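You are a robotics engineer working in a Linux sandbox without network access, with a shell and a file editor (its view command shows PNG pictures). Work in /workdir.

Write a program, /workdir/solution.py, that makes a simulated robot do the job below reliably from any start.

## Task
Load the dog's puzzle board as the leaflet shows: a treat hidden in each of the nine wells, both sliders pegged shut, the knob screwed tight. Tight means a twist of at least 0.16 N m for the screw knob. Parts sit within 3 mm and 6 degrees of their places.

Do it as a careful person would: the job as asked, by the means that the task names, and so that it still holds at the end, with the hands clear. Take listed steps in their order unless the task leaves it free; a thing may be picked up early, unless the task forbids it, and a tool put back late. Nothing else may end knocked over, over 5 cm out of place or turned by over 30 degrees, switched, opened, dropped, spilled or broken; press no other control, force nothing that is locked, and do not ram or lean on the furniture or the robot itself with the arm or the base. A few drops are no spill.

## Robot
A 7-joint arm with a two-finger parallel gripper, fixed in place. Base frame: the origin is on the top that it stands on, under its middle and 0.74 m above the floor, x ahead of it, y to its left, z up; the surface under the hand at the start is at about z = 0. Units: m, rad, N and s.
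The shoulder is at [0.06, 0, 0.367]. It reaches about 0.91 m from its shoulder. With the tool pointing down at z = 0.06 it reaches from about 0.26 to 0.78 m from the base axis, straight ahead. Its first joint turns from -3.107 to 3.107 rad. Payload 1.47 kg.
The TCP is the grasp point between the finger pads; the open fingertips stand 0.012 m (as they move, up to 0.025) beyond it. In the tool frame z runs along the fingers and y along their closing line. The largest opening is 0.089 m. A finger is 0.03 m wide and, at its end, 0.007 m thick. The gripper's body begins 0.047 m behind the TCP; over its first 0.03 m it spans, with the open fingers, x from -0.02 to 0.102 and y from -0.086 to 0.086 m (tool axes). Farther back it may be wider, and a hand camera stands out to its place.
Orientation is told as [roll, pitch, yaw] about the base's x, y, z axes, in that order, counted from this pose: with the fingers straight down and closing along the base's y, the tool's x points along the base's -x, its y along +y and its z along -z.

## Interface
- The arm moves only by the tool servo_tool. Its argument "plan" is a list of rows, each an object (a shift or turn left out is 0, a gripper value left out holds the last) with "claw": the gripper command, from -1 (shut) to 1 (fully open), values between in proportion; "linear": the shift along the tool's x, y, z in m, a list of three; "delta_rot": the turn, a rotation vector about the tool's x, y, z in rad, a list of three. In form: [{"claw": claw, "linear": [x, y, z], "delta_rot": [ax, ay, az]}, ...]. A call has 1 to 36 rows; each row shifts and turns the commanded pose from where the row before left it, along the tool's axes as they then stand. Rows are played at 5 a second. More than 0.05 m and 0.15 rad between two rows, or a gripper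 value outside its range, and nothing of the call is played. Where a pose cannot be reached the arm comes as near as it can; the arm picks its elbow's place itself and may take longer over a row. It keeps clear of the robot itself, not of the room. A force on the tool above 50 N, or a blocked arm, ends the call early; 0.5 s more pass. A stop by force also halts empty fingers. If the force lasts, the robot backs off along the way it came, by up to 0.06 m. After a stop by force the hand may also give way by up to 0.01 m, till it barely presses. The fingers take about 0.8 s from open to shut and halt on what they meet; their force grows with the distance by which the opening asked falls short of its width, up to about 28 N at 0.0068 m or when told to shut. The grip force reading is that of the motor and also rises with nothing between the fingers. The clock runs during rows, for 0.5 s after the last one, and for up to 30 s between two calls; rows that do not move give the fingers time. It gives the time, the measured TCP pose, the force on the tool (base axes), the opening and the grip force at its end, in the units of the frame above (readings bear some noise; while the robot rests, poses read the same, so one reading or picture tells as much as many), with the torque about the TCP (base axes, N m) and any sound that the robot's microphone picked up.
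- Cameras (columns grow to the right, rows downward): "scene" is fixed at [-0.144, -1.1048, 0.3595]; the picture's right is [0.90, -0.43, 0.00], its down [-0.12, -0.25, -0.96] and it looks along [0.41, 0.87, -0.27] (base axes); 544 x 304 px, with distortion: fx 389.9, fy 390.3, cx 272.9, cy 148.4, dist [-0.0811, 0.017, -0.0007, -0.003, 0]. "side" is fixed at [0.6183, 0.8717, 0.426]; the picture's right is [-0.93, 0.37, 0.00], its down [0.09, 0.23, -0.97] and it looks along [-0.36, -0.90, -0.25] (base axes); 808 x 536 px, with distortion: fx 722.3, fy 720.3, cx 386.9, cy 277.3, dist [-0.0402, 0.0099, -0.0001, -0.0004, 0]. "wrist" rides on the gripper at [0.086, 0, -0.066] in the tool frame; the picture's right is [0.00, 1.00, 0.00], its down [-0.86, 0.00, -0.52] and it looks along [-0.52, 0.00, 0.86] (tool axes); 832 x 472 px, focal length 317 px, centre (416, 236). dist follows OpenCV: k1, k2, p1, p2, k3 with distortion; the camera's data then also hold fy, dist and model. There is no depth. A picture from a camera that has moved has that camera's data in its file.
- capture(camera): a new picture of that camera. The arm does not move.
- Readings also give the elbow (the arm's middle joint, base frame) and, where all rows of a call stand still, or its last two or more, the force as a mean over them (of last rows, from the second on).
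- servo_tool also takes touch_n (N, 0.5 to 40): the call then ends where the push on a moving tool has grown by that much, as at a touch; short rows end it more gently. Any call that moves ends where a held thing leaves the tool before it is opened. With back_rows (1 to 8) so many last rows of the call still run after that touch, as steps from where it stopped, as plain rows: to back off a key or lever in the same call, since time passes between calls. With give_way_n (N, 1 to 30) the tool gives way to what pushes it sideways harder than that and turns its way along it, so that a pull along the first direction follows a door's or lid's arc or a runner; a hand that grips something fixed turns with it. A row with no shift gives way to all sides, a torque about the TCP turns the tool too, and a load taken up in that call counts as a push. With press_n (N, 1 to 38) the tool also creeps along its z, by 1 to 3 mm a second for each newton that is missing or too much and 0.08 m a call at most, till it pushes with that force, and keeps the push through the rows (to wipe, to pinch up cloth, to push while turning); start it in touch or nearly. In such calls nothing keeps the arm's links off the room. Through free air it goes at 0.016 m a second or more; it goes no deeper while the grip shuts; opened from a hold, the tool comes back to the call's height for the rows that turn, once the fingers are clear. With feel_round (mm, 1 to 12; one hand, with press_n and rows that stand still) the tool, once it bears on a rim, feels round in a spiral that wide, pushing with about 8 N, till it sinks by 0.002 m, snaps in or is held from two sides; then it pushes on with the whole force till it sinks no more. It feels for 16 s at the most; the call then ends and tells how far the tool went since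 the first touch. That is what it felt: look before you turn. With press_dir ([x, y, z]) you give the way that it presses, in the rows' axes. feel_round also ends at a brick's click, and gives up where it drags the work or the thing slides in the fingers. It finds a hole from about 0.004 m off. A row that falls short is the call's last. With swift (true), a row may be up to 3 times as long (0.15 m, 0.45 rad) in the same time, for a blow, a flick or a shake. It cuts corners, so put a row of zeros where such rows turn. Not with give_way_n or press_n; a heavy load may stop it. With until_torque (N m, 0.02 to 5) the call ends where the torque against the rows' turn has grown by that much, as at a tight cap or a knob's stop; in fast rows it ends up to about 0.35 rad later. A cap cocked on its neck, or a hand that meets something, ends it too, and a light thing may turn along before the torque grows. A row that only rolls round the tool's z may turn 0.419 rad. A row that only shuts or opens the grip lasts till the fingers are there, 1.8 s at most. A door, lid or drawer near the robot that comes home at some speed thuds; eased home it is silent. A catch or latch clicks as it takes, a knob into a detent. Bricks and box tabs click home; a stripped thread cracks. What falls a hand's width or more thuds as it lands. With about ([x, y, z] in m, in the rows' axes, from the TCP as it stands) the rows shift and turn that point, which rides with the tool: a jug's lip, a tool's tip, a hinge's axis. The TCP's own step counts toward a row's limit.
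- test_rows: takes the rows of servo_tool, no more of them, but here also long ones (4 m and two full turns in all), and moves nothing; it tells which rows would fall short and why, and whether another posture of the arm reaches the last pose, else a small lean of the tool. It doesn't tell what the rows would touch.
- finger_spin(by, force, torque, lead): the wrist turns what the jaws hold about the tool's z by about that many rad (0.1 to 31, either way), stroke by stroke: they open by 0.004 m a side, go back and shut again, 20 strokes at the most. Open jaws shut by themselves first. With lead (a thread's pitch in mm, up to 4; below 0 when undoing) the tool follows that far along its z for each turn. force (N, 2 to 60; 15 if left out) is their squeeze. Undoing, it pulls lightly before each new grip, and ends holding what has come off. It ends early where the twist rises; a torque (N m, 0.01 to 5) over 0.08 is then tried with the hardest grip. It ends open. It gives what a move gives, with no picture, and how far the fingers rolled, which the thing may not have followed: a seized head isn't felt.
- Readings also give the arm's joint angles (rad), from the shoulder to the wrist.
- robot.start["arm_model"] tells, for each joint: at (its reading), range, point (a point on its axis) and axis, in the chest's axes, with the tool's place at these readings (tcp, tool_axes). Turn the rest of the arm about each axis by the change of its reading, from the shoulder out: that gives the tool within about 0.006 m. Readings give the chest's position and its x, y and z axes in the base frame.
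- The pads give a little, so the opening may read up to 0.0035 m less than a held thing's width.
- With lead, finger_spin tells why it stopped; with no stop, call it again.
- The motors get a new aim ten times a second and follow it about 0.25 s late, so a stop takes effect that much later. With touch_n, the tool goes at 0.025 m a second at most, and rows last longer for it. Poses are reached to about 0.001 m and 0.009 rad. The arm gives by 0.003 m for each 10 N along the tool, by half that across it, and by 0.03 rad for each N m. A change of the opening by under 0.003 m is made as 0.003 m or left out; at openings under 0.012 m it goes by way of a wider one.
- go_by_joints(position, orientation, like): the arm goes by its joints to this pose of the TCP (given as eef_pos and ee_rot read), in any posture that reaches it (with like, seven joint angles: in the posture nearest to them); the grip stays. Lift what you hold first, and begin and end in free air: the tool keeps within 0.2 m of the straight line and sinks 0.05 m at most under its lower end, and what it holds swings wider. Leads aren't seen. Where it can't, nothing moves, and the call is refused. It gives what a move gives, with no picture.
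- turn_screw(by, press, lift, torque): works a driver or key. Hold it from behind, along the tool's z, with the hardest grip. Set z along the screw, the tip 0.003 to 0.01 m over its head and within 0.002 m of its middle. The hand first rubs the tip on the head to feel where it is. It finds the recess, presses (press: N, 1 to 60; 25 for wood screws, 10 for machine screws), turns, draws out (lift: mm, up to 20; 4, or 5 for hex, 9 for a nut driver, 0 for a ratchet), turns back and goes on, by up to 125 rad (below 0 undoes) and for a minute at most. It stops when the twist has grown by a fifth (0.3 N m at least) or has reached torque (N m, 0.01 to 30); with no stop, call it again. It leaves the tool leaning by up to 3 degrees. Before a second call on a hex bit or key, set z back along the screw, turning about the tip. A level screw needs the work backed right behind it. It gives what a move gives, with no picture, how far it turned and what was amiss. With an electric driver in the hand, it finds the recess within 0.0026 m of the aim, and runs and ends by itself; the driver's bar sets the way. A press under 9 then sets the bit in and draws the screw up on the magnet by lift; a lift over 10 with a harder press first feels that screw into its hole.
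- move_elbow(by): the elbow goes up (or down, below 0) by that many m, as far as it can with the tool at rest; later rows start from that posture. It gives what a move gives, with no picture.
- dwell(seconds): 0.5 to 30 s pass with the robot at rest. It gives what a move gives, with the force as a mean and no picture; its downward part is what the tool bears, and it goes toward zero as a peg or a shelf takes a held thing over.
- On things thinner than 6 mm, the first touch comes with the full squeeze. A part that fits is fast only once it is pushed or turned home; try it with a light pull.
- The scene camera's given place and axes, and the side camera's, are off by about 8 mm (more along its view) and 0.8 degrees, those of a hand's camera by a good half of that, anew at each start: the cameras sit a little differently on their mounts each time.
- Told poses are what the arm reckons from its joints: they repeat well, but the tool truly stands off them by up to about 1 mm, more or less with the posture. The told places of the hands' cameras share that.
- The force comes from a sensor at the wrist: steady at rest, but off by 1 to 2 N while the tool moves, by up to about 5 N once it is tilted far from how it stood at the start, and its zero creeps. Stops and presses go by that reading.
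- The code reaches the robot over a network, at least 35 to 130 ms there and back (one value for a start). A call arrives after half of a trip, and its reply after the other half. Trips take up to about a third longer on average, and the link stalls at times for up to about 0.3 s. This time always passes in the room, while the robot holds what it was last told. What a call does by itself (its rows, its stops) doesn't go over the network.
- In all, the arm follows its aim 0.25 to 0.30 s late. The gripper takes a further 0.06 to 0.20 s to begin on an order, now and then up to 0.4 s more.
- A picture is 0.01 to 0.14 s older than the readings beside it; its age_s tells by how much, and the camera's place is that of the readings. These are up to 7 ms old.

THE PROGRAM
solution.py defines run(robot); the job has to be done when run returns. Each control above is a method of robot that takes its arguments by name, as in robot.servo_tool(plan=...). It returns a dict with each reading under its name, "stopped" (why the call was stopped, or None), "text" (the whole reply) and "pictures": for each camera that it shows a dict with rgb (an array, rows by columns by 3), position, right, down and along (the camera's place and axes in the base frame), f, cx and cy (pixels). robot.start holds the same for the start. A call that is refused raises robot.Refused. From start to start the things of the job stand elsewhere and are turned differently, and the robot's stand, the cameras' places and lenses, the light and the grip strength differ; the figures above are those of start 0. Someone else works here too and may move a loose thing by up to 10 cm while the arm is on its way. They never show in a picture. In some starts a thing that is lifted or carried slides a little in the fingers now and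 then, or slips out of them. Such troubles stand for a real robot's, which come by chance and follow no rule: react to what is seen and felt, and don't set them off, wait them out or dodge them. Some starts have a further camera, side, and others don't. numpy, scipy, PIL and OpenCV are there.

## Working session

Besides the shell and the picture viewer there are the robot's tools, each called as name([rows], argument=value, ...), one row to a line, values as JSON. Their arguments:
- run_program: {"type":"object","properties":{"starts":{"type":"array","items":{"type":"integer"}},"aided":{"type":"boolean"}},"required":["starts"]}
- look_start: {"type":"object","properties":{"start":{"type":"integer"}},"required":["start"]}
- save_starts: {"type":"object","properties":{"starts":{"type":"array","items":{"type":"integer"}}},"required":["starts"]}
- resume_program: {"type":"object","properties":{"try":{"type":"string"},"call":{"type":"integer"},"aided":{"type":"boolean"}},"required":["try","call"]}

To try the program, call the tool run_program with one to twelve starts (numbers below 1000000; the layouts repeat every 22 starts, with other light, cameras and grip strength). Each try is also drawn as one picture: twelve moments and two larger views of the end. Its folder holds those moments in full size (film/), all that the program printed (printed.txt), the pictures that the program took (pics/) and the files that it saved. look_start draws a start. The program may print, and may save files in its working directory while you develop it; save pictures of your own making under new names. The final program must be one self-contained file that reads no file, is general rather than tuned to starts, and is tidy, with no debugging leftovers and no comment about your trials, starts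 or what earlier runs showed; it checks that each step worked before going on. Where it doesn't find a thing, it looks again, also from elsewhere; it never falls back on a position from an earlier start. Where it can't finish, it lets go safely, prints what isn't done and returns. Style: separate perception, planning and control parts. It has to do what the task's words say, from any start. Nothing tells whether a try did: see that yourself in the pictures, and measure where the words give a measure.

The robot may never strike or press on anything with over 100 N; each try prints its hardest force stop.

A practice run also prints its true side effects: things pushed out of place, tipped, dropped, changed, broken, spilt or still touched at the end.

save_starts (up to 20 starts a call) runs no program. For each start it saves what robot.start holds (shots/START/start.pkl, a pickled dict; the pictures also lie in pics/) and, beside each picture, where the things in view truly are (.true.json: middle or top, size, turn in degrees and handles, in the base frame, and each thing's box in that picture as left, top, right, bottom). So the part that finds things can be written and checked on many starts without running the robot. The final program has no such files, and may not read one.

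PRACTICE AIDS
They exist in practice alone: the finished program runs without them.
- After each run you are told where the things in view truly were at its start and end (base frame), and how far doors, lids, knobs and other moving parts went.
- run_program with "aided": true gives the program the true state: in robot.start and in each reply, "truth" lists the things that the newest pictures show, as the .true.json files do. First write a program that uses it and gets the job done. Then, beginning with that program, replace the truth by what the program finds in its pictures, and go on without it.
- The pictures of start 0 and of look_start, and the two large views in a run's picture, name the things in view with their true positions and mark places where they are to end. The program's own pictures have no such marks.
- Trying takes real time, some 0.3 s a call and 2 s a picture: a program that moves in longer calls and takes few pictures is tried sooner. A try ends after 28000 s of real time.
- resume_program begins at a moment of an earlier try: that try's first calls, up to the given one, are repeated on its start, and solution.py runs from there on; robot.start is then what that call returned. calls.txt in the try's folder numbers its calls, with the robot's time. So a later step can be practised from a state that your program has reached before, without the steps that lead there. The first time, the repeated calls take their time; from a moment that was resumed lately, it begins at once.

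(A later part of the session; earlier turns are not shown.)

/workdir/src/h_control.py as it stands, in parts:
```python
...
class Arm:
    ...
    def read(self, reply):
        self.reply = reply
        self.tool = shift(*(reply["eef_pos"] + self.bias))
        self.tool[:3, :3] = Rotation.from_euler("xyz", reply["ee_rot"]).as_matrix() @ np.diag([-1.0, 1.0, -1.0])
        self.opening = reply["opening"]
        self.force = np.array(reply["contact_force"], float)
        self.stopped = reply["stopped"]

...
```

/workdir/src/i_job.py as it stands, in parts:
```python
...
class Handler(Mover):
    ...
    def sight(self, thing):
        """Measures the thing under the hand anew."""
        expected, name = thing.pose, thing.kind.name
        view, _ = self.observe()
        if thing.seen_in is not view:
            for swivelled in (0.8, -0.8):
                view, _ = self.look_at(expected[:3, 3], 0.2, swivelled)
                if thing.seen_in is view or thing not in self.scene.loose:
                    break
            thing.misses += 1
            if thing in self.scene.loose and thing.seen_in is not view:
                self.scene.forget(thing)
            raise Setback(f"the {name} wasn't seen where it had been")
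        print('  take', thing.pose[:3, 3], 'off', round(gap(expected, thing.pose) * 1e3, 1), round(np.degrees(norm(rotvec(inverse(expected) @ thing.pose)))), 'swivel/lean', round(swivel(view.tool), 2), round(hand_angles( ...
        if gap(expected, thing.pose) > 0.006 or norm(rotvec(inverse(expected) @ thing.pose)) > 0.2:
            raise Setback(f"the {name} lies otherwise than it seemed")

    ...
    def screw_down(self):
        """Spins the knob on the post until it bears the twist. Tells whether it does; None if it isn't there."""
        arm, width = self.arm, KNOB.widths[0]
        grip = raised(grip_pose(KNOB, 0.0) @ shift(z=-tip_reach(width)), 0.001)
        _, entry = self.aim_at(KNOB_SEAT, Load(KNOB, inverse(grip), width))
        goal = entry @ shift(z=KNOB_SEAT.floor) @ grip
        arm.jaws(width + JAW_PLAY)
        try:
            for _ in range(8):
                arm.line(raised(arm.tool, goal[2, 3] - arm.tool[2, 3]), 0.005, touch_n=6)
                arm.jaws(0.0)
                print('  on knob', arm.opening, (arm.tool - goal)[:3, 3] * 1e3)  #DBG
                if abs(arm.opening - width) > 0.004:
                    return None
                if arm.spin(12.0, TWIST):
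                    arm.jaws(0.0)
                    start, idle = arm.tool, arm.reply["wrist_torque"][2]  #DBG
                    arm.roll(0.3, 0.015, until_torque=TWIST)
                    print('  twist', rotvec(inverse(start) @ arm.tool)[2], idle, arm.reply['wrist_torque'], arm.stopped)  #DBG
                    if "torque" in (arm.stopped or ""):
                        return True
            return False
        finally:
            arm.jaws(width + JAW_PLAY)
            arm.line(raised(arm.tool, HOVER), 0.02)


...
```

run_program(starts=[4,6,10,11,13,15], aided=true)

```text
start 4: the program ran to its end; ended at 671 s after 382 calls; force stops 0; side effects: none; picture: runs/017_start4/film.png
truly, at the start (base frame, m): puzzle board middle [0.275, -0.067, 0.031], turned -100.0 degrees; liver treat middle [0.184, 0.294, 0.012], turned -117.0 degrees; liver treat middle [0.171, 0.249, 0.012], turned -100.0 degrees; liver treat middle [0.158, 0.205, 0.012], turned -106.0 degrees; liver treat middle [0.228, 0.281, 0.012], turned -112.0 degrees; liver treat middle [0.215, 0.236, 0.012], turned -95.0 degrees; liver treat middle [0.202, 0.192, 0.012], turned -101.0 degrees; liver treat middle [0.272, 0.268, 0.012], turned -107.0 degrees; liver treat middle [0.259, 0.223, 0.012], turned -113.0 degrees; liver treat middle [0.246, 0.179, 0.012], turned -96.0 degrees; cover cup middle [0.385, -0.297, 0.024], turned -7.0 degrees; cover cup middle [0.347, -0.372, 0.024], turned 4.0 degrees; cover cup middle [0.485, -0.373, 0.024], turned 37.0 degrees; bone block middle [0.27, -0.305, 0.013], turned -66.0 degrees; bone block middle [0.269, -0.407, 0.013], turned -96.0 degrees; slider lid middle [0.069, -0.203, 0.016], turned -123.0 degrees
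truly, at the end (base frame, m): puzzle board middle [0.272, -0.066, 0.031], turned -101.0 degrees; liver treat middle [0.278, -0.197, 0.016], turned 142.0 degrees; liver treat middle [0.216, -0.008, 0.018], turned 173.0 degrees; liver treat middle [0.324, -0.141, 0.031], turned 157.0 degrees; liver treat middle [0.261, -0.101, 0.026], turned 154.0 degrees; liver treat middle [0.275, -0.03, 0.026], turned 169.0 degrees; liver treat middle [0.337, -0.078, 0.029], turned -101.0 degrees; liver treat middle [0.197, -0.098, 0.018], turned 143.0 degrees; liver treat middle [0.324, 0.052, 0.016], turned -176.0 degrees; liver treat middle [0.349, -0.016, 0.029], turned 167.0 degrees; cover cup middle [0.348, -0.015, 0.05], turned 41.0 degrees; cover cup middle [0.325, -0.14, 0.05], turned 24.0 degrees; cover cup middle [0.336, -0.078, 0.05], turned 71.0 degrees; bone block middle [0.197, -0.098, 0.042], turned -101.0 degrees; bone block middle [0.214, -0.008, 0.042], turned -101.0 degrees; slider lid middle [0.278, -0.195, 0.043], turned -10.0 degrees
[71 p16] Setback: the treat lies otherwise than it seemed.
[90 p20] Setback: the treat lies otherwise than it seemed.
[382 p71] Done: the board is loaded.
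real 880 cpu 38

start 6: the program ran to its end; ended at 1258 s after 10906 calls; force stops 1, the hardest at 75 N; side effects: none; picture: runs/017_start6/film.png
truly, at the start (base frame, m): puzzle board middle [0.248, 0.159, 0.031], turned -88.0 degrees; liver treat middle [0.171, 0.509, 0.012], turned -86.0 degrees; liver treat middle [0.182, 0.465, 0.012], turned -69.0 degrees; liver treat middle [0.194, 0.42, 0.012], turned -75.0 degrees; liver treat middle [0.215, 0.521, 0.012], turned -81.0 degrees; liver treat middle [0.227, 0.477, 0.012], turned -64.0 degrees; liver treat middle [0.238, 0.432, 0.012], turned -70.0 degrees; liver treat middle [0.26, 0.533, 0.012], turned -76.0 degrees; liver treat middle [0.271, 0.488, 0.012], turned -82.0 degrees; liver treat middle [0.283, 0.444, 0.012], turned -65.0 degrees; cover cup middle [0.421, 0.001, 0.024], turned -1.0 degrees; cover cup middle [0.366, -0.143, 0.024], turned -26.0 degrees; cover cup middle [0.415, -0.262, 0.024], turned -11.0 degrees; bone block middle [0.268, -0.057, 0.013], turned -87.0 degrees; bone block middle [0.287, -0.144, 0.013], turned -108.0 degrees; slider lid middle [0.154, -0.07, 0.016], turned -117.0 degrees
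truly, at the end (base frame, m): puzzle board middle [0.282, 0.179, 0.031], turned -19.0 degrees; liver treat middle [0.175, 0.247, 0.016], turned -66.0 degrees; liver treat middle [0.317, 0.164, 0.026], turned -84.0 degrees; liver treat middle [0.249, 0.187, 0.026], turned -74.0 degrees; liver treat middle [0.408, 0.168, 0.016], turned -123.0 degrees; liver treat middle [0.363, 0.221, 0.029], turned -92.0 degrees; liver treat middle [0.303, 0.242, 0.029], turned -84.0 degrees; liver treat middle [0.22, 0.13, 0.018], turned -77.0 degrees; liver treat middle [0.305, 0.102, 0.018], turned -70.0 degrees; liver treat middle [0.244, 0.263, 0.029], turned 10.0 degrees; cover cup middle [0.421, 0.001, 0.024], turned -1.0 degrees; cover cup middle [0.366, -0.143, 0.024], turned -26.0 degrees; cover cup middle [0.415, -0.262, 0.024], turned -11.0 degrees; bone block middle [0.279, -0.063, 0.013], turned -102.0 degrees; bone block middle [0.287, -0.144, 0.013], turned -108.0 degrees; slider lid middle [0.411, 0.168, 0.043], turned -19.0 degrees
[189 p37] Setback: no way to the place of the slider.
[189 p37] Setback: no way to the place of the slider.
[306 p54] Setback: the knob didn't get tight.
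[1010 p54] Setback: no knob is in sight.
[1714 p54] Setback: no knob is in sight.
[2418 p54] Setback: no knob is in sight.
[3122 p54] Setback: no knob is in sight.
[3826 p54] Setback: no knob is in sight.
[10906 p54] Not done: knob, block, block, cup, cup, cup, tightening the knob, the last look.
real 3532 cpu 347

start 10: the program ran to its end; ended at 668 s after 386 calls; force stops 0; side effects: none; picture: runs/017_start10/film.png
truly, at the start (base frame, m): puzzle board middle [0.293, -0.042, 0.031], turned -83.0 degrees; liver treat middle [0.161, 0.311, 0.012], turned -120.0 degrees; liver treat middle [0.146, 0.267, 0.012], turned -103.0 degrees; liver treat middle [0.131, 0.224, 0.012], turned -109.0 degrees; liver treat middle [0.204, 0.296, 0.012], turned -115.0 degrees; liver treat middle [0.189, 0.252, 0.012], turned -98.0 degrees; liver treat middle [0.174, 0.209, 0.012], turned -104.0 degrees; liver treat middle [0.248, 0.281, 0.012], turned -110.0 degrees; liver treat middle [0.233, 0.237, 0.012], turned -116.0 degrees; liver treat middle [0.218, 0.194, 0.012], turned -99.0 degrees; cover cup middle [0.349, -0.282, 0.024], turned -16.0 degrees; cover cup middle [0.489, -0.295, 0.024], turned -24.0 degrees; cover cup middle [0.472, -0.441, 0.024], turned -6.0 degrees; bone block middle [0.276, -0.309, 0.013], turned -102.0 degrees; bone block middle [0.268, -0.417, 0.013], turned -86.0 degrees; slider lid middle [0.094, -0.177, 0.016], turned -79.0 degrees
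truly, at the end (base frame, m): puzzle board middle [0.289, -0.039, 0.031], turned -84.0 degrees; liver treat middle [0.289, -0.075, 0.026], turned 157.0 degrees; liver treat middle [0.333, -0.162, 0.016], turned 141.0 degrees; liver treat middle [0.36, -0.095, 0.029], turned 156.0 degrees; liver treat middle [0.281, -0.004, 0.026], turned 173.0 degrees; liver treat middle [0.347, 0.031, 0.029], turned -175.0 degrees; liver treat middle [0.355, -0.033, 0.029], turned -99.0 degrees; liver treat middle [0.226, -0.091, 0.018], turned 157.0 degrees; liver treat middle [0.217, -0.002, 0.018], turned 170.0 degrees; liver treat middle [0.305, 0.089, 0.016], turned -159.0 degrees; cover cup middle [0.348, 0.032, 0.05], turned 36.0 degrees; cover cup middle [0.362, -0.096, 0.05], turned 14.0 degrees; cover cup middle [0.355, -0.031, 0.05], turned 34.0 degrees; bone block middle [0.217, -0.002, 0.042], turned -84.0 degrees; bone block middle [0.227, -0.091, 0.042], turned -84.0 degrees; slider lid middle [0.332, -0.161, 0.043], turned 6.0 degrees
[158 p31] Setback: no way to the place of the treat under a cup.
[158 p31] Setback: no way to the place of the treat under a cup.
[386 p70] Done: the board is loaded.
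real 833 cpu 35

start 11: the program ran to its end; ended at 6250 s after 4453 calls; force stops 3, the hardest at 269 N; side effects: none; picture: runs/017_start11/film.png
truly, at the start (base frame, m): puzzle board middle [0.247, -0.174, 0.031], turned -90.0 degrees; liver treat middle [0.203, 0.095, 0.012], turned -102.0 degrees; liver treat middle [0.267, 0.175, 0.012], turned -108.0 degrees; liver treat middle [0.258, 0.13, 0.012], turned -91.0 degrees; liver treat middle [0.248, 0.085, 0.012], turned -97.0 degrees; liver treat middle [0.312, 0.166, 0.012], turned -103.0 degrees; liver treat middle [0.303, 0.121, 0.012], turned -109.0 degrees; liver treat middle [0.293, 0.076, 0.012], turned -92.0 degrees; cover cup middle [0.352, -0.376, 0.024], turned -7.0 degrees; cover cup middle [0.347, -0.472, 0.024], turned -10.0 degrees; cover cup middle [0.438, -0.512, 0.024], turned 29.0 degrees; bone block middle [0.286, -0.392, 0.013], turned -88.0 degrees; bone block middle [0.284, -0.5, 0.013], turned -95.0 degrees; slider lid middle [0.079, -0.32, 0.016], turned -123.0 degrees; locking peg middle [0.212, -0.496, 0.025], turned -17.0 degrees; slider lid middle [0.163, -0.418, 0.016], turned -59.0 degrees
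truly, at the end (base frame, m): puzzle board middle [0.226, -0.142, 0.031], turned -120.0 degrees; liver treat middle [0.19, -0.066, 0.018], turned 104.0 degrees; liver treat middle [0.188, -0.266, 0.016], turned 58.0 degrees; liver treat middle [0.316, -0.119, 0.029], turned 119.0 degrees; liver treat middle [0.283, -0.174, 0.029], turned 120.0 degrees; liver treat middle [0.241, -0.109, 0.026], turned -150.0 degrees; liver treat middle [0.145, -0.145, 0.018], turned 89.0 degrees; liver treat middle [0.251, -0.231, 0.029], turned 106.0 degrees; cover cup middle [0.352, -0.376, 0.024], turned -7.0 degrees; cover cup middle [0.347, -0.472, 0.024], turned -10.0 degrees; cover cup middle [0.438, -0.512, 0.024], turned 29.0 degrees; bone block middle [0.286, -0.392, 0.013], turned -88.0 degrees; bone block middle [0.284, -0.5, 0.013], turned -95.0 degrees; slider lid middle [0.189, -0.266, 0.043], turned -30.0 degrees; locking peg middle [0.287, -0.031, 0.036], turned 12.0 degrees; slider lid middle [0.316, -0.049, 0.043], turned -30.0 degrees
[24 p7] Setback: the treat lies otherwise than it seemed.
[79 p17] Setback: the fingers met something at the treat.
[86 p18] Setback: the fingers met something at the treat.
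[157 p31] Setback: the fingers met something at the treat.
[177 p35] Setback: the treat lies otherwise than it seemed.
[331 p48] Setback: no way to a peg.
[407 p61] Setback: the knob isn't in its place.
[690 p143] Setback: no knob is in sight.
[4453 p1215] Not done: knob, block, block, cup, cup, cup, tightening the knob, the last look.
real 5934 cpu 780

start 13: the program ran to its end; ended at 653 s after 380 calls; force stops 0; side effects: none; picture: runs/017_start13/film.png
truly, at the start (base frame, m): puzzle board middle [0.27, -0.076, 0.031], turned -84.0 degrees; liver treat middle [0.208, 0.321, 0.012], turned -132.0 degrees; liver treat middle [0.184, 0.282, 0.012], turned -115.0 degrees; liver treat middle [0.161, 0.243, 0.012], turned -121.0 degrees; liver treat middle [0.248, 0.297, 0.012], turned -127.0 degrees; liver treat middle [0.224, 0.258, 0.012], turned -110.0 degrees; liver treat middle [0.2, 0.219, 0.012], turned -116.0 degrees; liver treat middle [0.287, 0.273, 0.012], turned -122.0 degrees; liver treat middle [0.263, 0.234, 0.012], turned -128.0 degrees; liver treat middle [0.239, 0.195, 0.012], turned -111.0 degrees; cover cup middle [0.353, -0.293, 0.024], turned -14.0 degrees; cover cup middle [0.422, -0.298, 0.024], turned -6.0 degrees; cover cup middle [0.375, -0.467, 0.024], turned 19.0 degrees; bone block middle [0.268, -0.307, 0.013], turned -90.0 degrees; bone block middle [0.277, -0.407, 0.013], turned -104.0 degrees; slider lid middle [0.162, -0.288, 0.016], turned -86.0 degrees
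truly, at the end (base frame, m): puzzle board middle [0.268, -0.075, 0.031], turned -84.0 degrees; liver treat middle [0.333, -0.069, 0.029], turned 170.0 degrees; liver treat middle [0.311, -0.198, 0.016], turned 141.0 degrees; liver treat middle [0.34, -0.132, 0.029], turned 156.0 degrees; liver treat middle [0.267, -0.111, 0.026], turned 156.0 degrees; liver treat middle [0.204, -0.128, 0.018], turned 137.0 degrees; liver treat middle [0.285, 0.053, 0.016], turned -174.0 degrees; liver treat middle [0.259, -0.04, 0.026], turned 171.0 degrees; liver treat middle [0.195, -0.038, 0.018], turned 170.0 degrees; liver treat middle [0.326, -0.005, 0.029], turned -176.0 degrees; cover cup middle [0.339, -0.132, 0.05], turned 9.0 degrees; cover cup middle [0.333, -0.068, 0.05], turned 16.0 degrees; cover cup middle [0.326, -0.005, 0.05], turned 75.0 degrees; bone block middle [0.204, -0.127, 0.042], turned -85.0 degrees; bone block middle [0.196, -0.037, 0.042], turned -84.0 degrees; slider lid middle [0.311, -0.197, 0.043], turned 6.0 degrees
[91 p19] Setback: the arm stopped on its way (stopped in row 9: the arm was blocked (arm near the robot's body
[135 p28] Setback: the treat lies otherwise than it seemed.
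[153 p32] Setback: the treat lies otherwise than it seemed.
[380 p70] Done: the board is loaded.
real 834 cpu 35

start 15: the program ran to its end; ended at 70 s after 56 calls; force stops 0; side effects: none; picture: runs/017_start15/film.png
truly, at the start (base frame, m): puzzle board middle [0.318, -0.148, 0.031], turned -95.0 degrees; liver treat middle [0.171, 0.173, 0.012], turned -71.0 degrees; liver treat middle [0.193, 0.133, 0.012], turned -54.0 degrees; liver treat middle [0.216, 0.093, 0.012], turned -60.0 degrees; liver treat middle [0.211, 0.195, 0.012], turned -66.0 degrees; liver treat middle [0.233, 0.155, 0.012], turned -49.0 degrees; liver treat middle [0.256, 0.115, 0.012], turned -55.0 degrees; liver treat middle [0.251, 0.218, 0.012], turned -61.0 degrees; liver treat middle [0.273, 0.178, 0.012], turned -67.0 degrees; liver treat middle [0.296, 0.138, 0.012], turned -50.0 degrees; cover cup middle [0.439, -0.362, 0.024], turned -1.0 degrees; cover cup middle [0.355, -0.363, 0.024], turned -29.0 degrees; cover cup middle [0.425, -0.5, 0.024], turned 34.0 degrees; bone block middle [0.278, -0.381, 0.013], turned -98.0 degrees; bone block middle [0.284, -0.496, 0.013], turned -115.0 degrees; slider lid middle [0.107, -0.335, 0.016], turned -84.0 degrees
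truly, at the end (base frame, m): puzzle board middle [0.318, -0.148, 0.031], turned -95.0 degrees; liver treat middle [0.171, 0.173, 0.012], turned -71.0 degrees; liver treat middle [0.193, 0.133, 0.012], turned -54.0 degrees; liver treat middle [0.216, 0.093, 0.012], turned -60.0 degrees; liver treat middle [0.211, 0.195, 0.012], turned -66.0 degrees; liver treat middle [0.233, 0.155, 0.012], turned -49.0 degrees; liver treat middle [0.256, 0.115, 0.012], turned -55.0 degrees; liver treat middle [0.251, 0.218, 0.012], turned -61.0 degrees; liver treat middle [0.273, 0.178, 0.012], turned -67.0 degrees; liver treat middle [0.296, 0.138, 0.012], turned -50.0 degrees; cover cup middle [0.439, -0.362, 0.024], turned -1.0 degrees; cover cup middle [0.355, -0.363, 0.024], turned -29.0 degrees; cover cup middle [0.425, -0.5, 0.024], turned 34.0 degrees; bone block middle [0.278, -0.381, 0.013], turned -98.0 degrees; bone block middle [0.284, -0.496, 0.013], turned -115.0 degrees; slider lid middle [0.107, -0.335, 0.016], turned -84.0 degrees
[23 p6] Setback: the arm stopped on its way (stopped in row 9: the arm was blocked (arm near the robot's body)
[25 p6] Setback: the arm stopped on its way (stopped in row 3: the arm was blocked (arm near the robot's body)
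[27 p6] Setback: the arm stopped on its way (stopped in row 2: the arm was blocked (arm near the robot's body)
[29 p6] Setback: the arm stopped on its way (stopped in row 2: the arm was blocked (arm near the robot's body)
[31 p6] Setback: the arm stopped on its way (stopped in row 2: the arm was blocked (arm near the robot's body)
[33 p6] Setback: the arm stopped on its way (stopped in row 2: the arm was blocked (arm near the robot's body)
[35 p6] Setback: the arm stopped on its way (stopped in row 2: the arm was blocked (arm near the robot's body)
[37 p6] Setback: the arm stopped on its way (stopped in row 2: the arm was blocked (arm near the robot's body)
[56 p6] Not done: treat under a slider, treat under a slider, treat under the bar, treat under the bar, treat 
real 85 cpu 24
```

```bash
cd /workdir && grep -E '^(29[0-9]|30[0-9]|31[0-2]) |### \[(29|30)[0-9] ' runs/017_start6/trace.txt | sed -e 's/ | grip_force: [0-9.]*//; s/eef_pos/p/; s/contact_force/F/; s/wrist_torque/T/; s/joint angles/J/; s/; the commanded.*//' | cut -c1-400
```

```text
290 servo_tool {'plan': 3} -> clock: 383.0 | p: [0.2415, 0.1574, 0.1071] | ee_rot: [0.002, 0.003, -2.553] | F: [-0.5, 0.4, -0.6] | T: [-0.09, -0.08, 0.0] | opening: 0.0389 | J: [0.333, -0.19, 0.496, 3.049, 0.333, 0.271, -0.089] | stops so far: 1, the hardest at 75 N
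291 capture {'camera': 'wrist'} -> pic 54 None
### [291 p54]   aim [ 0.242  0.162 -0.   ] -11.39 swivel -0.13 [0.333, -0.19, 0.496, 3.049, 0.333, 0.271, -0.089]
292 servo_tool {'plan': 1, 'claw': -0.02} -> clock: 384.3 | p: [0.2415, 0.1572, 0.1068] | ee_rot: [0.002, 0.004, -2.551] | F: [-0.4, 0.5, -0.5] | mean force: [-0.47, 0.53, -0.45] | T: [-0.09, -0.08, 0.0] | opening: 0.0437 | J: [0.333, -0.188, 0.496, 3.049, 0.332, 0.271, -0.091] | stops so far: 1, the hardest at 75 N
293 servo_tool {'plan': 7, 'touch_n': 6} -> clock: 386.2 | p: [0.2415, 0.1576, 0.0801] | ee_rot: [0.002, 0.004, -2.551] | F: [-0.2, 0.9, -0.2] | T: [-0.17, -0.03, 0.0] | opening: 0.0437 | J: [0.164, 0.002, 0.545, 3.042, -0.024, 0.096, 0.143] | stops so far: 1, the hardest at 75 N
294 servo_tool {'plan': 1, 'claw': -1.0} -> clock: 387.9 | p: [0.2419, 0.1572, 0.0802] | ee_rot: [0.002, 0.002, -2.554] | F: [-0.4, -2.9, 5.3] | mean force: [0.85, -0.66, 1.35] | T: [-0.15, -0.11, 0.03] | opening: 0.0296 | J: [0.164, 0.002, 0.543, 3.04, -0.019, 0.098, 0.14] | stops so far: 1, the hardest at 75 N
### [294 p54]   on knob 0.0296 [-0.248 -0.554  0.368]
295 finger_spin {'by': 12.0, 'force': 20, 'torque': 0.22, 'lead': 1.25} -> clock: 398.3 | p: [0.239, 0.1552, 0.0764] | ee_rot: [0.005, -0.003, -0.81] | F: [-0.2, 0.5, -0.2] | T: [-0.1, -0.03, 0.01] | opening: 0.0659 | J: [-0.262, 0.042, 0.84, 3.037, -0.431, 0.08, -1.325] | stops so far: 2, the hardest at 75 N | stopped: the arm was blocked (arm near the robot's body)
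### [295 p54]   spun [0.238 0.155 0.077] 0.698 the arm was blocked (arm near the robot's body)
296 servo_tool {'plan': 1, 'claw': -1.0} -> clock: 399.7 | p: [0.2376, 0.1549, 0.0753] | ee_rot: [-0.002, -0.005, -0.81] | F: [-0.7, 0.4, -9.0] | mean force: [-1.01, -0.26, -3.77] | T: [-0.13, -0.03, -0.01] | opening: 0.0288 | J: [-0.236, 0.047, 0.806, 3.033, -0.469, 0.086, -1.293] | stops so far: 2, the hardest at 75 N
297 servo_tool {'plan': 20, 'until_torque': 0.22} -> clock: 401.8 | p: [0.258, 0.1629, 0.0855] | ee_rot: [0.037, -0.013, -0.911] | F: [-0.5, 0.5, -15.3] | T: [-0.16, -0.01, 0.0] | opening: 0.0288 | J: [-0.286, 0.005, 0.934, 3.014, -0.175, 0.089, -1.408] | stops so far: 3, the hardest at 75 N | stopped in row 7: the arm was blocked (arm near the robot's body)
### [297 p54]   twist 0.10084692890803064 -0.01 [-0.16, -0.01, 0.0] stopped in row 7: the arm was blocked (arm near the robot's body)
298 servo_tool {'plan': 3, 'touch_n': 6} -> clock: 403.0 | p: [0.2756, 0.1709, 0.0921] | ee_rot: [0.061, -0.021, -0.913] | F: [0.3, -0.8, -12.9] | T: [-0.21, -0.12, -0.07] | opening: 0.0288 | J: [-0.705, 0.04, 1.262, 2.96, -0.466, 0.119, -1.213] | stops so far: 4, the hardest at 75 N | stopped in row 3: the arm was blocked
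299 servo_tool {'plan': 1, 'claw': -1.0} -> clock: 404.3 | p: [0.2714, 0.1739, 0.0962] | ee_rot: [0.063, -0.017, -0.902] | F: [0.6, -0.6, -14.9] | mean force: [-0.18, 0.84, -15.36] | T: [0.03, 0.09, 0.01] | opening: 0.0288 | J: [-1.096, 0.086, 1.62, 2.953, -0.637, 0.159, -1.091] | stops so far: 5, the hardest at 75 N | stopped in row 1: the arm was blocked
### [299 p54]   on knob 0.0288 [29.252 16.146 16.368]
300 finger_spin {'by': 12.0, 'force': 20, 'torque': 0.22, 'lead': 1.25} -> clock: 417.4 | p: [0.2747, 0.1718, 0.1008] | ee_rot: [-0.054, -0.054, 1.194] | F: [-0.4, 0.8, -0.3] | mean force: [-1.42, -0.8, 7.55] | T: [-0.13, -0.08, -0.01] | opening: 0.0 | J: [-1.119, 0.452, 1.496, 2.876, -1.276, 0.468, -2.758] | stops so far: 5, the hardest at 75 N | fingers rolled: 0.0 | strokes: 0 | stopped: the gr
### [300 p54]   spun [0.274 0.172 0.101] 0.0 the grip shut on nothing
301 servo_tool {'plan': 1, 'claw': -1.0} -> clock: 418.2 | p: [0.2747, 0.1718, 0.1009] | ee_rot: [-0.054, -0.054, 1.194] | F: [-0.4, 0.8, -0.4] | mean force: [-0.41, 0.86, -0.34] | T: [-0.13, -0.07, -0.01] | opening: 0.0 | J: [-1.119, 0.452, 1.497, 2.876, -1.276, 0.468, -2.758] | stops so far: 5, the hardest at 75 N
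302 servo_tool {'plan': 20, 'until_torque': 0.22} -> clock: 422.8 | p: [0.2745, 0.1719, 0.1003] | ee_rot: [-0.035, -0.068, 0.892] | F: [-0.2, 0.6, -0.3] | T: [-0.11, -0.05, -0.01] | opening: 0.0 | J: [-1.108, 0.4, 1.492, 2.882, -1.239, 0.419, -2.478] | stops so far: 5, the hardest at 75 N
### [302 p54]   twist 0.3017560904565701 -0.01 [-0.11, -0.05, -0.01] None
303 servo_tool {'plan': 6, 'touch_n': 6} -> clock: 423.8 | p: [0.2746, 0.172, 0.1] | ee_rot: [-0.035, -0.068, 0.894] | F: [0.0, 0.3, 0.5] | T: [-0.12, -0.03, -0.01] | opening: 0.0 | J: [-1.105, 0.398, 1.489, 2.882, -1.239, 0.417, -2.477] | stops so far: 5, the hardest at 75 N | stopped in row 2: the force on the tool changed by as much as was asked
304 servo_tool {'plan': 1, 'claw': -1.0} -> clock: 424.6 | p: [0.2746, 0.172, 0.1] | ee_rot: [-0.035, -0.068, 0.894] | F: [0.1, 0.5, 0.2] | mean force: [0.06, 0.36, 0.28] | T: [-0.14, -0.04, -0.01] | opening: 0.0 | J: [-1.105, 0.398, 1.489, 2.882, -1.239, 0.415, -2.477] | stops so far: 5, the hardest at 75 N
### [304 p54]   on knob 0.0 [32.452 14.246 20.168]
305 servo_tool {'plan': 1, 'claw': -0.02} -> clock: 425.7 | p: [0.2746, 0.172, 0.1] | ee_rot: [-0.035, -0.068, 0.894] | F: [-0.3, 0.6, -0.3] | mean force: [-0.44, 0.73, 0.06] | T: [-0.11, -0.07, -0.01] | opening: 0.0428 | J: [-1.105, 0.398, 1.489, 2.882, -1.239, 0.415, -2.477] | stops so far: 5, the hardest at 75 N
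306 servo_tool {'plan': 4} -> clock: 427.3 | p: [0.2744, 0.172, 0.1453] | ee_rot: [-0.035, -0.068, 0.894] | F: [-0.4, 0.9, -0.4] | T: [-0.14, -0.08, -0.01] | opening: 0.0428 | J: [-1.449, 0.642, 1.892, 2.908, -1.091, 0.702, -2.599] | stops so far: 5, the hardest at 75 N
### [306 p54] Setback: the knob didn't get tight.
### [306 p54] fill ('knob', 0.0)
307 test_rows {'plan': 15} -> would fall short: row 6, 7, 8, 9, 10, 11, 12, 13, 14, 15 (row 6: joint 7 at its end (1 is at the shoulder); short by 0.003 m and 0.105 rad; another posture of the arm reaches the last pose)
308 test_rows {'plan': 16} -> would fall short: row 7, 8, 9, 10, 11, 12, 13, 14, 15, 16 (row 7: joint 7 at its end (1 is at the shoulder); short by 0.001 m and 0.105 rad; another posture of the arm reaches the last pose)
309 test_rows {'plan': 16} -> would fall short: row 6, 7, 8, 9, 10, 11, 12, 13, 14, 15 (row 6: joint 7 at its end (1 is at the shoulder); short by 0.001 m and 0.105 rad; another posture of the arm reaches the last pose)
310 test_rows {'plan': 15} -> would fall short: row 6, 7, 8, 9, 10, 11, 12, 13, 14, 15 (row 6: joint 7 at its end (1 is at the shoulder); short by 0.005 m and 0.087 rad; another posture of the arm reaches the last pose)
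311 test_rows {'plan': 18} -> would fall short: row 9, 10, 11, 12, 13, 14, 15, 16, 17, 18 (row 9: joint 7 at its end (1 is at the shoulder); short by 0.004 m and 0.105 rad; another posture of the arm reaches the last pose)
312 test_rows {'plan': 18} -> would fall short: row 8, 9, 10, 11, 12, 13, 14, 15, 16, 17 (row 8: joint 2, 7 at its end (1 is at the shoulder); short by 0.001 m and 0.052 rad; another posture of the arm reaches the last pose)
```

View /workdir/runs/017_start6/film.png

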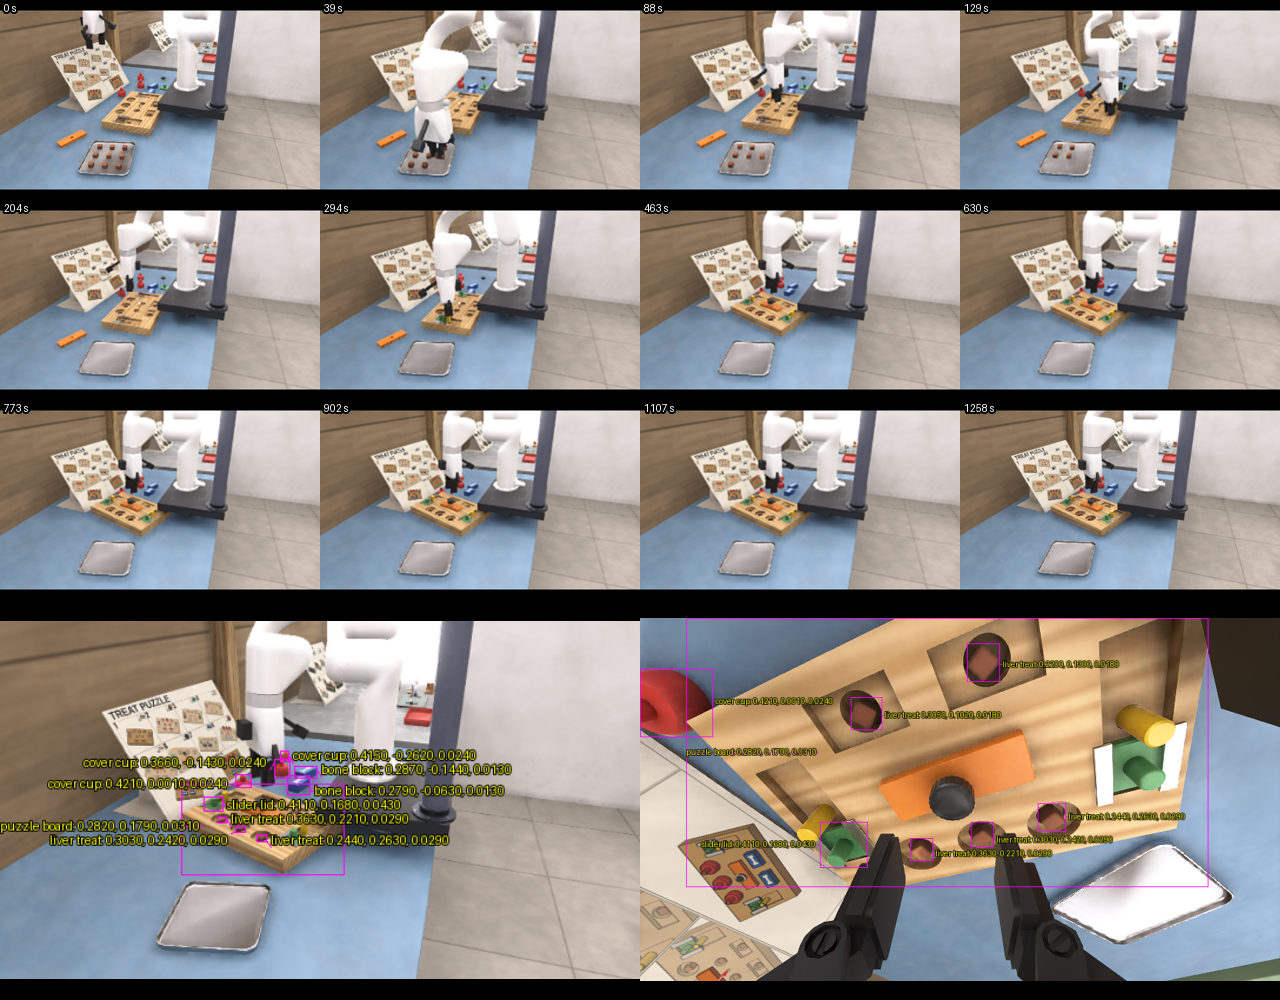

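```bash
cd /workdir && cat > tools/tr.sh <<'E'
#!/bin/bash
# tr.sh run from to [width]
awk -v a=$2 -v b=$3 '{n=$1; if ($1=="###") n=substr($2,2); if (n+0>=a && n+0<=b) print}' /workdir/runs/$1/trace.txt | sed -e 's/ | grip_force: [0-9.]*//; s/eef_pos/p/; s/contact_force/F/; s/wrist_torque/T/; s/joint angles/J/; s/; the commanded.*//; s/servo_tool //; s/ | mean force: [^|]*|/ |/; s/clock: [0-9.]* | //; s/ | stops so far[^|]*//; s/ee_rot/r/; s/opening/o/; s/, /,/g; s/the force on the tool changed by as much as was asked/touch/' | cut -c1-${4:-330}
E
chmod +x tools/tr.sh; tools/tr.sh 017_start6 278 289; echo; grep -n -m3 'stops so far' runs/017_start11/trace.txt | cut -c1-50;  grep -E 'blocked|force (on|above)|hardest at 269' runs/017_start11/trace.txt | grep -v 'as much as was asked' | grep stopped | cut -d' ' -f1 | head -20 | tr '\n' ' '
```

```text
278 {'plan': 15,'press_n': 4} -> p: [0.2432,0.1583,0.0814] | r: [0.005,-0.007,1.97] | F: [-0.4,0.4,-15.3] | T: [-0.08,-0.02,0.01] | o: 0.0288 | J: [0.075,-0.002,0.656,3.032,0.082,0.115,1.82]
279 {'plan': 6,'touch_n': 4} -> p: [0.2431,0.1578,0.0842] | r: [0.001,-0.007,1.972] | F: [-0.2,0.6,-15.5] | T: [-0.11,0.03,0.0] | o: 0.0288 | J: [0.103,-0.026,0.661,3.035,0.185,0.129,1.751]
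### [279 p52]   thread [-0.5 -0.8 -5.1] [-0.1 -0.5  2.8] None
280 {'plan': 15} -> p: [0.244,0.1593,0.0849] | r: [0.002,0.003,-2.307] | F: [2.0,1.6,-15.1] | T: [-0.12,-0.13,-0.02] | o: 0.0288 | J: [0.281,-0.026,0.459,3.037,0.073,0.124,-0.168]
281 {'plan': 2,'touch_n': 5} -> p: [0.244,0.159,0.0859] | r: [0.003,0.007,-2.309] | F: [2.3,1.7,-15.7] | T: [-0.07,-0.22,-0.03] | o: 0.0288 | J: [0.288,-0.033,0.459,3.039,0.094,0.124,-0.18]
282 {'plan': 15,'press_n': 4} -> p: [0.2448,0.1587,0.0741] | r: [0.0,0.002,-2.707] | F: [-8.6,-5.1,21.1] | T: [-0.09,0.22,0.19] | o: 0.0288 | J: [0.291,0.054,0.337,3.021,-0.253,0.072,0.447]| stopped in row 5: the force on the tool passed its limit at 75 N (the readings are from after the stop)
283 {'plan': 6,'touch_n': 4} -> p: [0.2448,0.1587,0.0741] | r: [-0.002,0.0,-2.707] | F: [-4.3,-2.2,4.0] | T: [-0.08,-0.02,0.02] | o: 0.0288 | J: [0.286,0.052,0.346,3.021,-0.239,0.072,0.436]| stopped in row 1: touch
### [283 p52]   thread [  1.1  -0.4 -12.4] [0. 0. 0.] stopped in row 1: the force on the tool changed by as much as was aske
284 {'plan': 1,'claw': -0.12} -> p: [0.245,0.1588,0.0741] | r: [0.0,0.002,-2.709] | F: [-0.2,0.7,-0.3] | T: [-0.12,-0.04,0.0] | o: 0.0389 | J: [0.288,0.054,0.342,3.019,-0.244,0.072,0.44]
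285 {'plan': 4} -> p: [0.2442,0.1583,0.1243] | r: [-0.002,0.002,-2.707] | F: [-0.4,0.7,-0.1] | T: [-0.12,-0.07,0.0] | o: 0.0389 | J: [0.326,-0.295,0.508,3.037,0.386,0.387,0.024]
### [285 p52] tighten
286 test_rows {'plan': 5} -> every row is in reach
287 {'plan': 5} -> p: [0.2454,0.1597,0.1072] | r: [0.0,-0.002,-2.316] | F: [-0.2,0.7,-0.4] | T: [-0.12,-0.04,0.0] | o: 0.0389 | J: [0.347,-0.171,0.456,3.032,0.279,0.278,-0.298]
288 capture {'camera': 'wrist'} -> pic 53 None
### [288 p53]   aim [ 0.242  0.162 -0.   ] -11.41 swivel 0.11 [0.347,-0.171,0.456,3.032,0.279,0.278,-0.298]
289 test_rows {'plan': 3} -> every row is in reach

527:388 finger_spin {'by': 12.0, 'force': 20, 'tor
529:389 servo_tool {'plan': 1, 'claw': -1.0} -> cl
530:390 servo_tool {'plan': 20, 'until_torque': 0.
### ### ### ### ### 388 393 394 395 
```

```bash
cd /workdir && tools/tr.sh 017_start15 19 27; echo; tools/tr.sh 017_start13 86 96
```

```text
19 test_rows {'plan': 16} -> every row is in reach
20 {'plan': 16,'claw': 1.0} -> p: [0.3652,-0.1196,0.1678] | r: [0.0,-0.002,-1.827] | F: [-0.4,0.1,0.2] | T: [-0.01,-0.06,0.0] | o: 0.0887 | J: [-0.838,-0.18,0.49,2.744,0.155,0.562,-1.801]
21 capture {'camera': 'wrist'} -> pic 6 None
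### [21 p6] calibrated [-4.486 -1.071  5.158] [0.982 1.    1.049] [1.912 0.588 2.029 0.86  1.15  0.839]
### [21 p6] loose [3,2,1,2,2,1,9]
### [21 p6] fill ('treat under a slider',-0.126)
22 test_rows {'plan': 9} -> every row is in reach
23 {'plan': 9,'claw': -0.33} -> p: [0.2555,0.1078,0.0979] | r: [0.005,-0.002,-2.58] | F: [-0.6,-0.1,0.2] | T: [0.01,-0.09,0.0] | o: 0.0295 | J: [0.075,-0.183,0.597,3.091,0.45,0.227,-0.337]| stopped in row 9: the arm was blocked (arm near the robot's body)
### [23 p6] Setback: the arm stopped on its way (stopped in row 9: the arm was blocked (arm near the robot's body)
### [23 p6] fill ('treat under a slider',-0.126)
24 test_rows {'plan': 3} -> every row is in reach
25 {'plan': 3,'claw': -0.33} -> p: [0.2516,0.1181,0.0946] | r: [0.005,-0.002,-2.601] | F: [-0.3,-0.1,0.0] | T: [0.01,-0.05,0.0] | o: 0.0295 | J: [0.077,-0.154,0.637,3.082,0.443,0.204,-0.267]| stopped in row 3: the arm was blocked (arm near the robot's body)
### [25 p6] Setback: the arm stopped on its way (stopped in row 3: the arm was blocked (arm near the robot's body)
### [25 p6] fill ('treat under a slider',-0.126)
26 test_rows {'plan': 3} -> every row is in reach
27 {'plan': 3,'claw': -0.33} -> p: [0.2504,0.1198,0.0944] | r: [0.005,-0.002,-2.606] | F: [-0.3,-0.3,0.0] | T: [0.04,-0.03,0.0] | o: 0.0295 | J: [0.08,-0.152,0.644,3.084,0.443,0.202,-0.251]| stopped in row 2: the arm was blocked (arm near the robot's body)
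### [27 p6] Setback: the arm stopped on its way (stopped in row 2: the arm was blocked (arm near the robot's body)
### [27 p6] fill ('treat under a slider',-0.126)

86 {'plan': 3} -> p: [0.2674,0.2379,0.0527] | r: [0.002,-0.3,-2.237] | F: [0.1,-0.1,0.0] | T: [0.01,0.01,0.0] | o: 0.0295 | J: [0.047,0.51,0.721,2.484,-0.627,0.675,0.419]
87 {'plan': 5,'touch_n': 6} -> p: [0.268,0.2391,0.0365] | r: [0.002,-0.3,-2.237] | F: [0.1,0.1,-0.1] | T: [-0.02,0.0,0.0] | o: 0.0295 | J: [0.091,0.562,0.665,2.464,-0.679,0.648,0.456]
88 {'plan': 1,'claw': -1.0} -> p: [0.268,0.2391,0.0365] | r: [0.002,-0.299,-2.237] | F: [0.0,0.1,-0.1] | T: [-0.02,0.0,0.0] | o: 0.0145 | J: [0.091,0.562,0.665,2.464,-0.679,0.648,0.456]
### [88 p19]   gripped 0.0145 27.8 [-0.715  0.216  0.107]
89 {'plan': 4} -> p: [0.268,0.2387,0.0814] | r: [0.002,-0.3,-2.237] | F: [-0.2,0.0,0.1] | T: [0.0,-0.04,0.0] | o: 0.0145 | J: [-0.024,0.41,0.819,2.506,-0.508,0.726,0.337]
90 test_rows {'plan': 11} -> every row is in reach
91 {'plan': 11} -> p: [0.2209,0.0301,0.084] | r: [-0.009,-0.3,-2.85] | F: [0.2,0.1,0.0] | T: [-0.01,0.02,-0.01] | o: 0.0145 | J: [-0.489,-0.133,0.777,3.047,0.197,0.499,-0.209]| stopped in row 9: the arm was blocked (arm near the robot's body)
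### [91 p19] Setback: the arm stopped on its way (stopped in row 9: the arm was blocked (arm near the robot's body)
### [91 p19] fill ('treat under a block',-0.045)
92 test_rows {'plan': 5} -> every row is in reach
93 {'plan': 5} -> p: [0.2042,-0.0398,0.0868] | r: [-0.003,-0.3,2.995] | F: [0.1,0.2,-0.1] | T: [-0.02,0.01,0.0] | o: 0.0145 | J: [-0.712,-0.183,0.564,3.098,0.195,0.508,-0.209]
94 capture {'camera': 'wrist'} -> pic 20 None
### [94 p20]    held treat 0.64 [0.385 0.019 0.172] [-0.109 -0.012 -0.347]
### [94 p20]   aim [ 0.269 -0.076 -0.   ] -83.74 swivel 0.12 [-0.712,-0.183,0.564,3.098,0.195,0.508,-0.209]
95 {'plan': 2} -> p: [0.2042,-0.0391,0.0723] | r: [0.002,-0.302,2.99] | F: [-0.1,0.0,-0.1] | T: [0.01,-0.02,-0.02] | o: 0.0145 | J: [-0.791,-0.068,0.592,3.089,0.051,0.41,-0.105]
96 {'plan': 1} -> p: [0.2034,-0.04,0.0733] | r: [0.0,-0.298,2.995] | F: [0.3,0.1,-0.3] | T: [-0.02,0.05,0.0] | o: 0.0145 | J: [-0.784,-0.08,0.586,3.096,0.068,0.412,-0.126]
```

```bash
cd /workdir && tools/tr.sh 017_start6 273 277; echo; tools/tr.sh 017_start11 378 396; for r in 017_start4 017_start10 017_start13; do grep -E 'thread|on knob|spun|twist' runs/$r/log.txt | cut -c1-130; done
```

```text
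273 test_rows {'plan': 18} -> every row is in reach
274 {'plan': 18} -> p: [0.2443,0.1584,0.1076] | r: [-0.005,0.007,-2.316] | F: [-0.2,0.3,-0.4] | T: [-0.07,-0.03,0.0] | o: 0.0292 | J: [0.368,-0.182,0.442,3.044,0.319,0.267,-0.33]
275 capture {'camera': 'wrist'} -> pic 52 None
### [275 p52]    held knob 1.0 [-0.551 -0.277  0.576] [-0.095 -0.054  0.022]
### [275 p52]   aim [ 0.248  0.16  -0.   ] -87.64 swivel 0.11 [0.368,-0.182,0.442,3.044,0.319,0.267,-0.33]
276 {'plan': 2} -> p: [0.2448,0.1591,0.0946] | r: [0.005,-0.01,-2.316] | F: [-0.3,0.6,-0.2] | T: [-0.11,-0.06,0.0] | o: 0.0292 | J: [0.283,-0.089,0.494,3.026,0.182,0.208,-0.229]
277 {'plan': 6,'touch_n': 6} -> p: [0.2437,0.1591,0.0865] | r: [0.002,0.0,-2.309] | F: [-0.8,-0.7,-0.5] | T: [-0.14,-0.1,0.0] | o: 0.0292 | J: [0.253,-0.038,0.501,3.035,0.119,0.143,-0.195] | stopped in row 6: touch
### [277 p52]   down [-1.201 -0.104  0.01 ] stopped in row 6: the force on the tool changed by as much as was aske [-0.8 -0.7 -0.5]

378 {'plan': 15,'press_n': 4} -> p: [0.2444,-0.1731,0.0834] | r: [0.01,0.006,0.323] | F: [2.6,-0.8,2.5] | T: [0.01,-0.11,0.0] | o: 0.0287 | J: [-0.752,0.01,-0.002,2.991,0.007,0.152,2.059]
379 {'plan': 6,'touch_n': 4} -> p: [0.2443,-0.1731,0.0834] | r: [0.008,0.003,0.321] | F: [1.8,-2.3,-0.7] | T: [-0.01,-0.01,0.02] | o: 0.0287 | J: [-0.75,0.01,-0.002,2.995,0.012,0.147,2.056] | stopped in row 3: touch
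### [379 p56]   thread [ 1.6 -0.1 -0.5] [-0.1  0.   0. ] stopped in row 3: the force on the tool changed by as much as was aske
380 {'plan': 1,'claw': -0.13} -> p: [0.2421,-0.1729,0.0836] | r: [0.016,0.009,0.321] | F: [0.3,-0.2,-0.1] | T: [0.02,0.04,-0.01] | o: 0.0388 | J: [-0.754,0.007,-0.005,2.993,-0.005,0.161,2.066]
381 {'plan': 4} -> p: [0.2427,-0.1722,0.1335] | r: [0.014,0.009,0.321] | F: [0.3,-0.3,-0.2] | T: [0.03,0.03,-0.01] | o: 0.0388 | J: [-0.752,-0.281,-0.005,3.004,-0.005,0.435,2.068]
### [381 p56] tighten
382 test_rows {'plan': 17} -> every row is in reach
383 {'plan': 17} -> p: [0.2419,-0.1736,0.1085] | r: [0.003,-0.002,2.368] | F: [0.1,-0.4,-0.1] | T: [0.04,0.02,0.0] | o: 0.0388 | J: [-0.44,-0.154,-0.391,3.012,-0.225,0.279,0.162]
384 capture {'camera': 'wrist'} -> pic 57 None
### [384 p57]   aim [ 0.246 -0.173 -0.   ] -89.9 swivel -0.01 [-0.44,-0.154,-0.391,3.012,-0.225,0.279,0.162]
385 {'plan': 1,'claw': -0.02} -> p: [0.2422,-0.1738,0.108] | r: [0.003,-0.002,2.368] | F: [0.3,-0.3,-0.3] | T: [0.03,0.04,0.0] | o: 0.0427 | J: [-0.438,-0.15,-0.391,3.011,-0.222,0.276,0.162]
386 {'plan': 7,'touch_n': 6} -> p: [0.242,-0.1736,0.0798] | r: [0.003,-0.002,2.368] | F: [0.3,-0.2,-0.1] | T: [0.03,0.03,0.0] | o: 0.0427 | J: [-0.347,0.031,-0.387,3.0,0.073,0.115,-0.035]
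387 {'plan': 1,'claw': -1.0} -> p: [0.2426,-0.1732,0.08] | r: [0.002,-0.002,2.367] | F: [3.9,0.9,0.0] | T: [0.01,0.02,0.03] | o: 0.029 | J: [-0.346,0.03,-0.386,3.002,0.079,0.113,-0.033]
### [387 p57]   on knob 0.029 [ 0.282 -0.53   0.014]
388 finger_spin {'by': 12.0,'force': 20,'torque': 0.22,'lead': 1.25} -> p: [0.2281,-0.1434,0.0738] | r: [0.004,-0.003,1.009] | F: [1.0,-1.0,-0.2] | T: [0.12,0.04,-0.01] | o: 0.0287 | J: [-0.559,0.003,-0.127,3.094,0.068,0.045,1.379]| stopped: the force on the tool passed its limit at 93 N (the readings are from after the stop)
### [388 p57]   spun [ 0.228 -0.144  0.074] 7.313 the force on the tool passed its limit at 93 N (the readings are from after the stop)
389 {'plan': 1,'claw': -1.0} -> p: [0.2281,-0.1434,0.0738] | r: [0.004,-0.003,1.009] | F: [2.4,-1.1,-0.2] | T: [0.06,-0.02,-0.01] | o: 0.0287 | J: [-0.559,0.003,-0.127,3.094,0.066,0.047,1.381]
390 {'plan': 20,'until_torque': 0.22} -> p: [0.2272,-0.143,0.0737] | r: [0.004,-0.002,0.709] | F: [2.4,0.1,-0.3] | T: [0.05,-0.05,0.03] | o: 0.0287 | J: [-0.552,0.003,-0.14,3.098,0.052,0.045,1.689]
### [390 p57]   twist 0.30000064488012457 -0.01 [0.05,-0.05,0.03] None
391 {'plan': 3,'touch_n': 6} -> p: [0.2255,-0.1414,0.0737] | r: [0.004,0.0,0.706] | F: [-5.1,5.1,12.5] | T: [-0.01,0.09,-0.05] | o: 0.0287 | J: [-0.567,-0.002,-0.136,3.103,0.014,0.044,1.717]| stopped in row 2: touch
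392 {'plan': 1,'claw': -1.0} -> p: [0.2255,-0.1414,0.0737] | r: [0.005,0.0,0.706] | F: [-0.6,4.1,-0.2] | T: [0.0,-0.16,0.0] | o: 0.0287 | J: [-0.569,-0.002,-0.138,3.103,0.005,0.045,1.724]
### [392 p57]   on knob 0.0287 [-16.818  31.27   -6.286]
393 finger_spin {'by': 12.0,'force': 20,'torque': 0.22,'lead': 1.25} -> p: [0.2251,-0.1415,0.0735] | r: [-0.002,-0.004,2.372] | F: [-10.8,6.8,38.8] | T: [0.0,0.28,-0.04] | o: 0.0287 | J: [-0.482,0.0,-0.209,3.105,0.059,0.04,0.019]| stopped: the force on the tool passed its limit at 269 N (the readings are from after the stop)
### [393 p57]   spun [ 0.225 -0.142  0.073] 1.117 the force on the tool passed its limit at 269 N (the readings are from after the stop)
394 {'plan': 1,'claw': -1.0} -> p: [0.2252,-0.1416,0.0735] | r: [-0.002,-0.004,2.37] | F: [-6.0,4.7,16.5] | T: [-0.12,0.0,-0.01] | o: 0.0287 | J: [-0.487,0.0,-0.209,3.105,0.038,0.04,0.037]| stopped in row 1: the force on the tool passed its limit at 62 N (the readings are from after the stop)
395 {'plan': 20,'until_torque': 0.22} -> p: [0.2249,-0.1421,0.0737] | r: [-0.002,0.0,2.347] | F: [-11.4,3.9,28.6] | T: [0.02,0.23,-0.13] | o: 0.0287 | J: [-0.492,0.0,-0.211,3.107,0.028,0.037,0.065]| stopped in row 3: the torque grew by the amount asked
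### [395 p57]   twist 0.022991923690864256 -0.01 [0.02,0.23,-0.13] stopped in row 3: the torque grew by the amount asked
396 {'plan': 1,'claw': -0.02} -> p: [0.225,-0.1421,0.0737] | r: [-0.002,0.0,2.347] | F: [0.0,-0.3,-0.2] | T: [0.03,-0.01,0.0] | o: 0.0437 | J: [-0.49,-0.002,-0.211,3.107,0.033,0.035,0.059]
[269 p52]   thread [ 1.9  0.5 -0.2] [0.  0.1 0. ] stopped in row 4: the force on the tool changed by as much as was aske
[277 p53]   on knob 0.0293 [ 1.129  0.173 -0.174]
[278 p53]   spun [ 0.271 -0.066  0.079] 12.008 None
[280 p53]   on knob 0.0293 [ 1.729  0.073 -0.474]
[281 p53]   spun [ 0.271 -0.066  0.077] 12.008 None
[283 p53]   on knob 0.0293 [ 2.029  0.573 -0.374]
[284 p53]   spun [ 0.272 -0.066  0.077] 11.153 the twist at the wrist rose to the torque asked for
[286 p53]   twist 0.006001861493363852 0.0 [0.01, 0.02, 0.0] stopped in row 3: the torque grew by the amount asked; the commanded 
[279 p52]   thread [ 0.5  0.2 -0.5] [0. 0. 0.] stopped in row 2: the force on the tool changed by as much as was aske
[287 p53]   on knob 0.0296 [ 0.883  0.253 -0.119]
[288 p53]   spun [ 0.288 -0.042  0.077] 12.008 None
[290 p53]   on knob 0.0296 [ 0.383 -0.247 -0.019]
[291 p53]   spun [ 0.289 -0.042  0.078] 12.008 None
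[293 p53]   on knob 0.0291 [ 0.883  0.453 -0.219]
[294 p53]   spun [ 0.285 -0.04   0.076] 11.153 the twist at the wrist rose to the torque asked for
[296 p53]   twist 0.013976015013578367 -0.01 [0.06, -0.01, -0.24] stopped in row 3: the torque grew by the amount asked; the comma
[266 p52]   thread [ 0.4  0.  -0.5] [-0.1  0.   0. ] stopped in row 3: the force on the tool changed by as much as was aske
[274 p53]   on knob 0.0293 [ 0.382 -0.363 -0.308]
[275 p53]   spun [ 0.264 -0.077  0.076] 12.008 None
[277 p53]   on knob 0.0295 [-0.018 -0.763  0.092]
[278 p53]   spun [ 0.265 -0.076  0.078] 12.008 None
[280 p53]   on knob 0.0293 [ 0.282 -0.463 -0.308]
[281 p53]   spun [ 0.264 -0.077  0.077] 11.17 the twist at the wrist rose to the torque asked for
[283 p53]   twist 0.010974281240539265 -0.02 [-0.02, -0.04, -0.12] stopped in row 3: the torque grew by the amount asked; the comm
```

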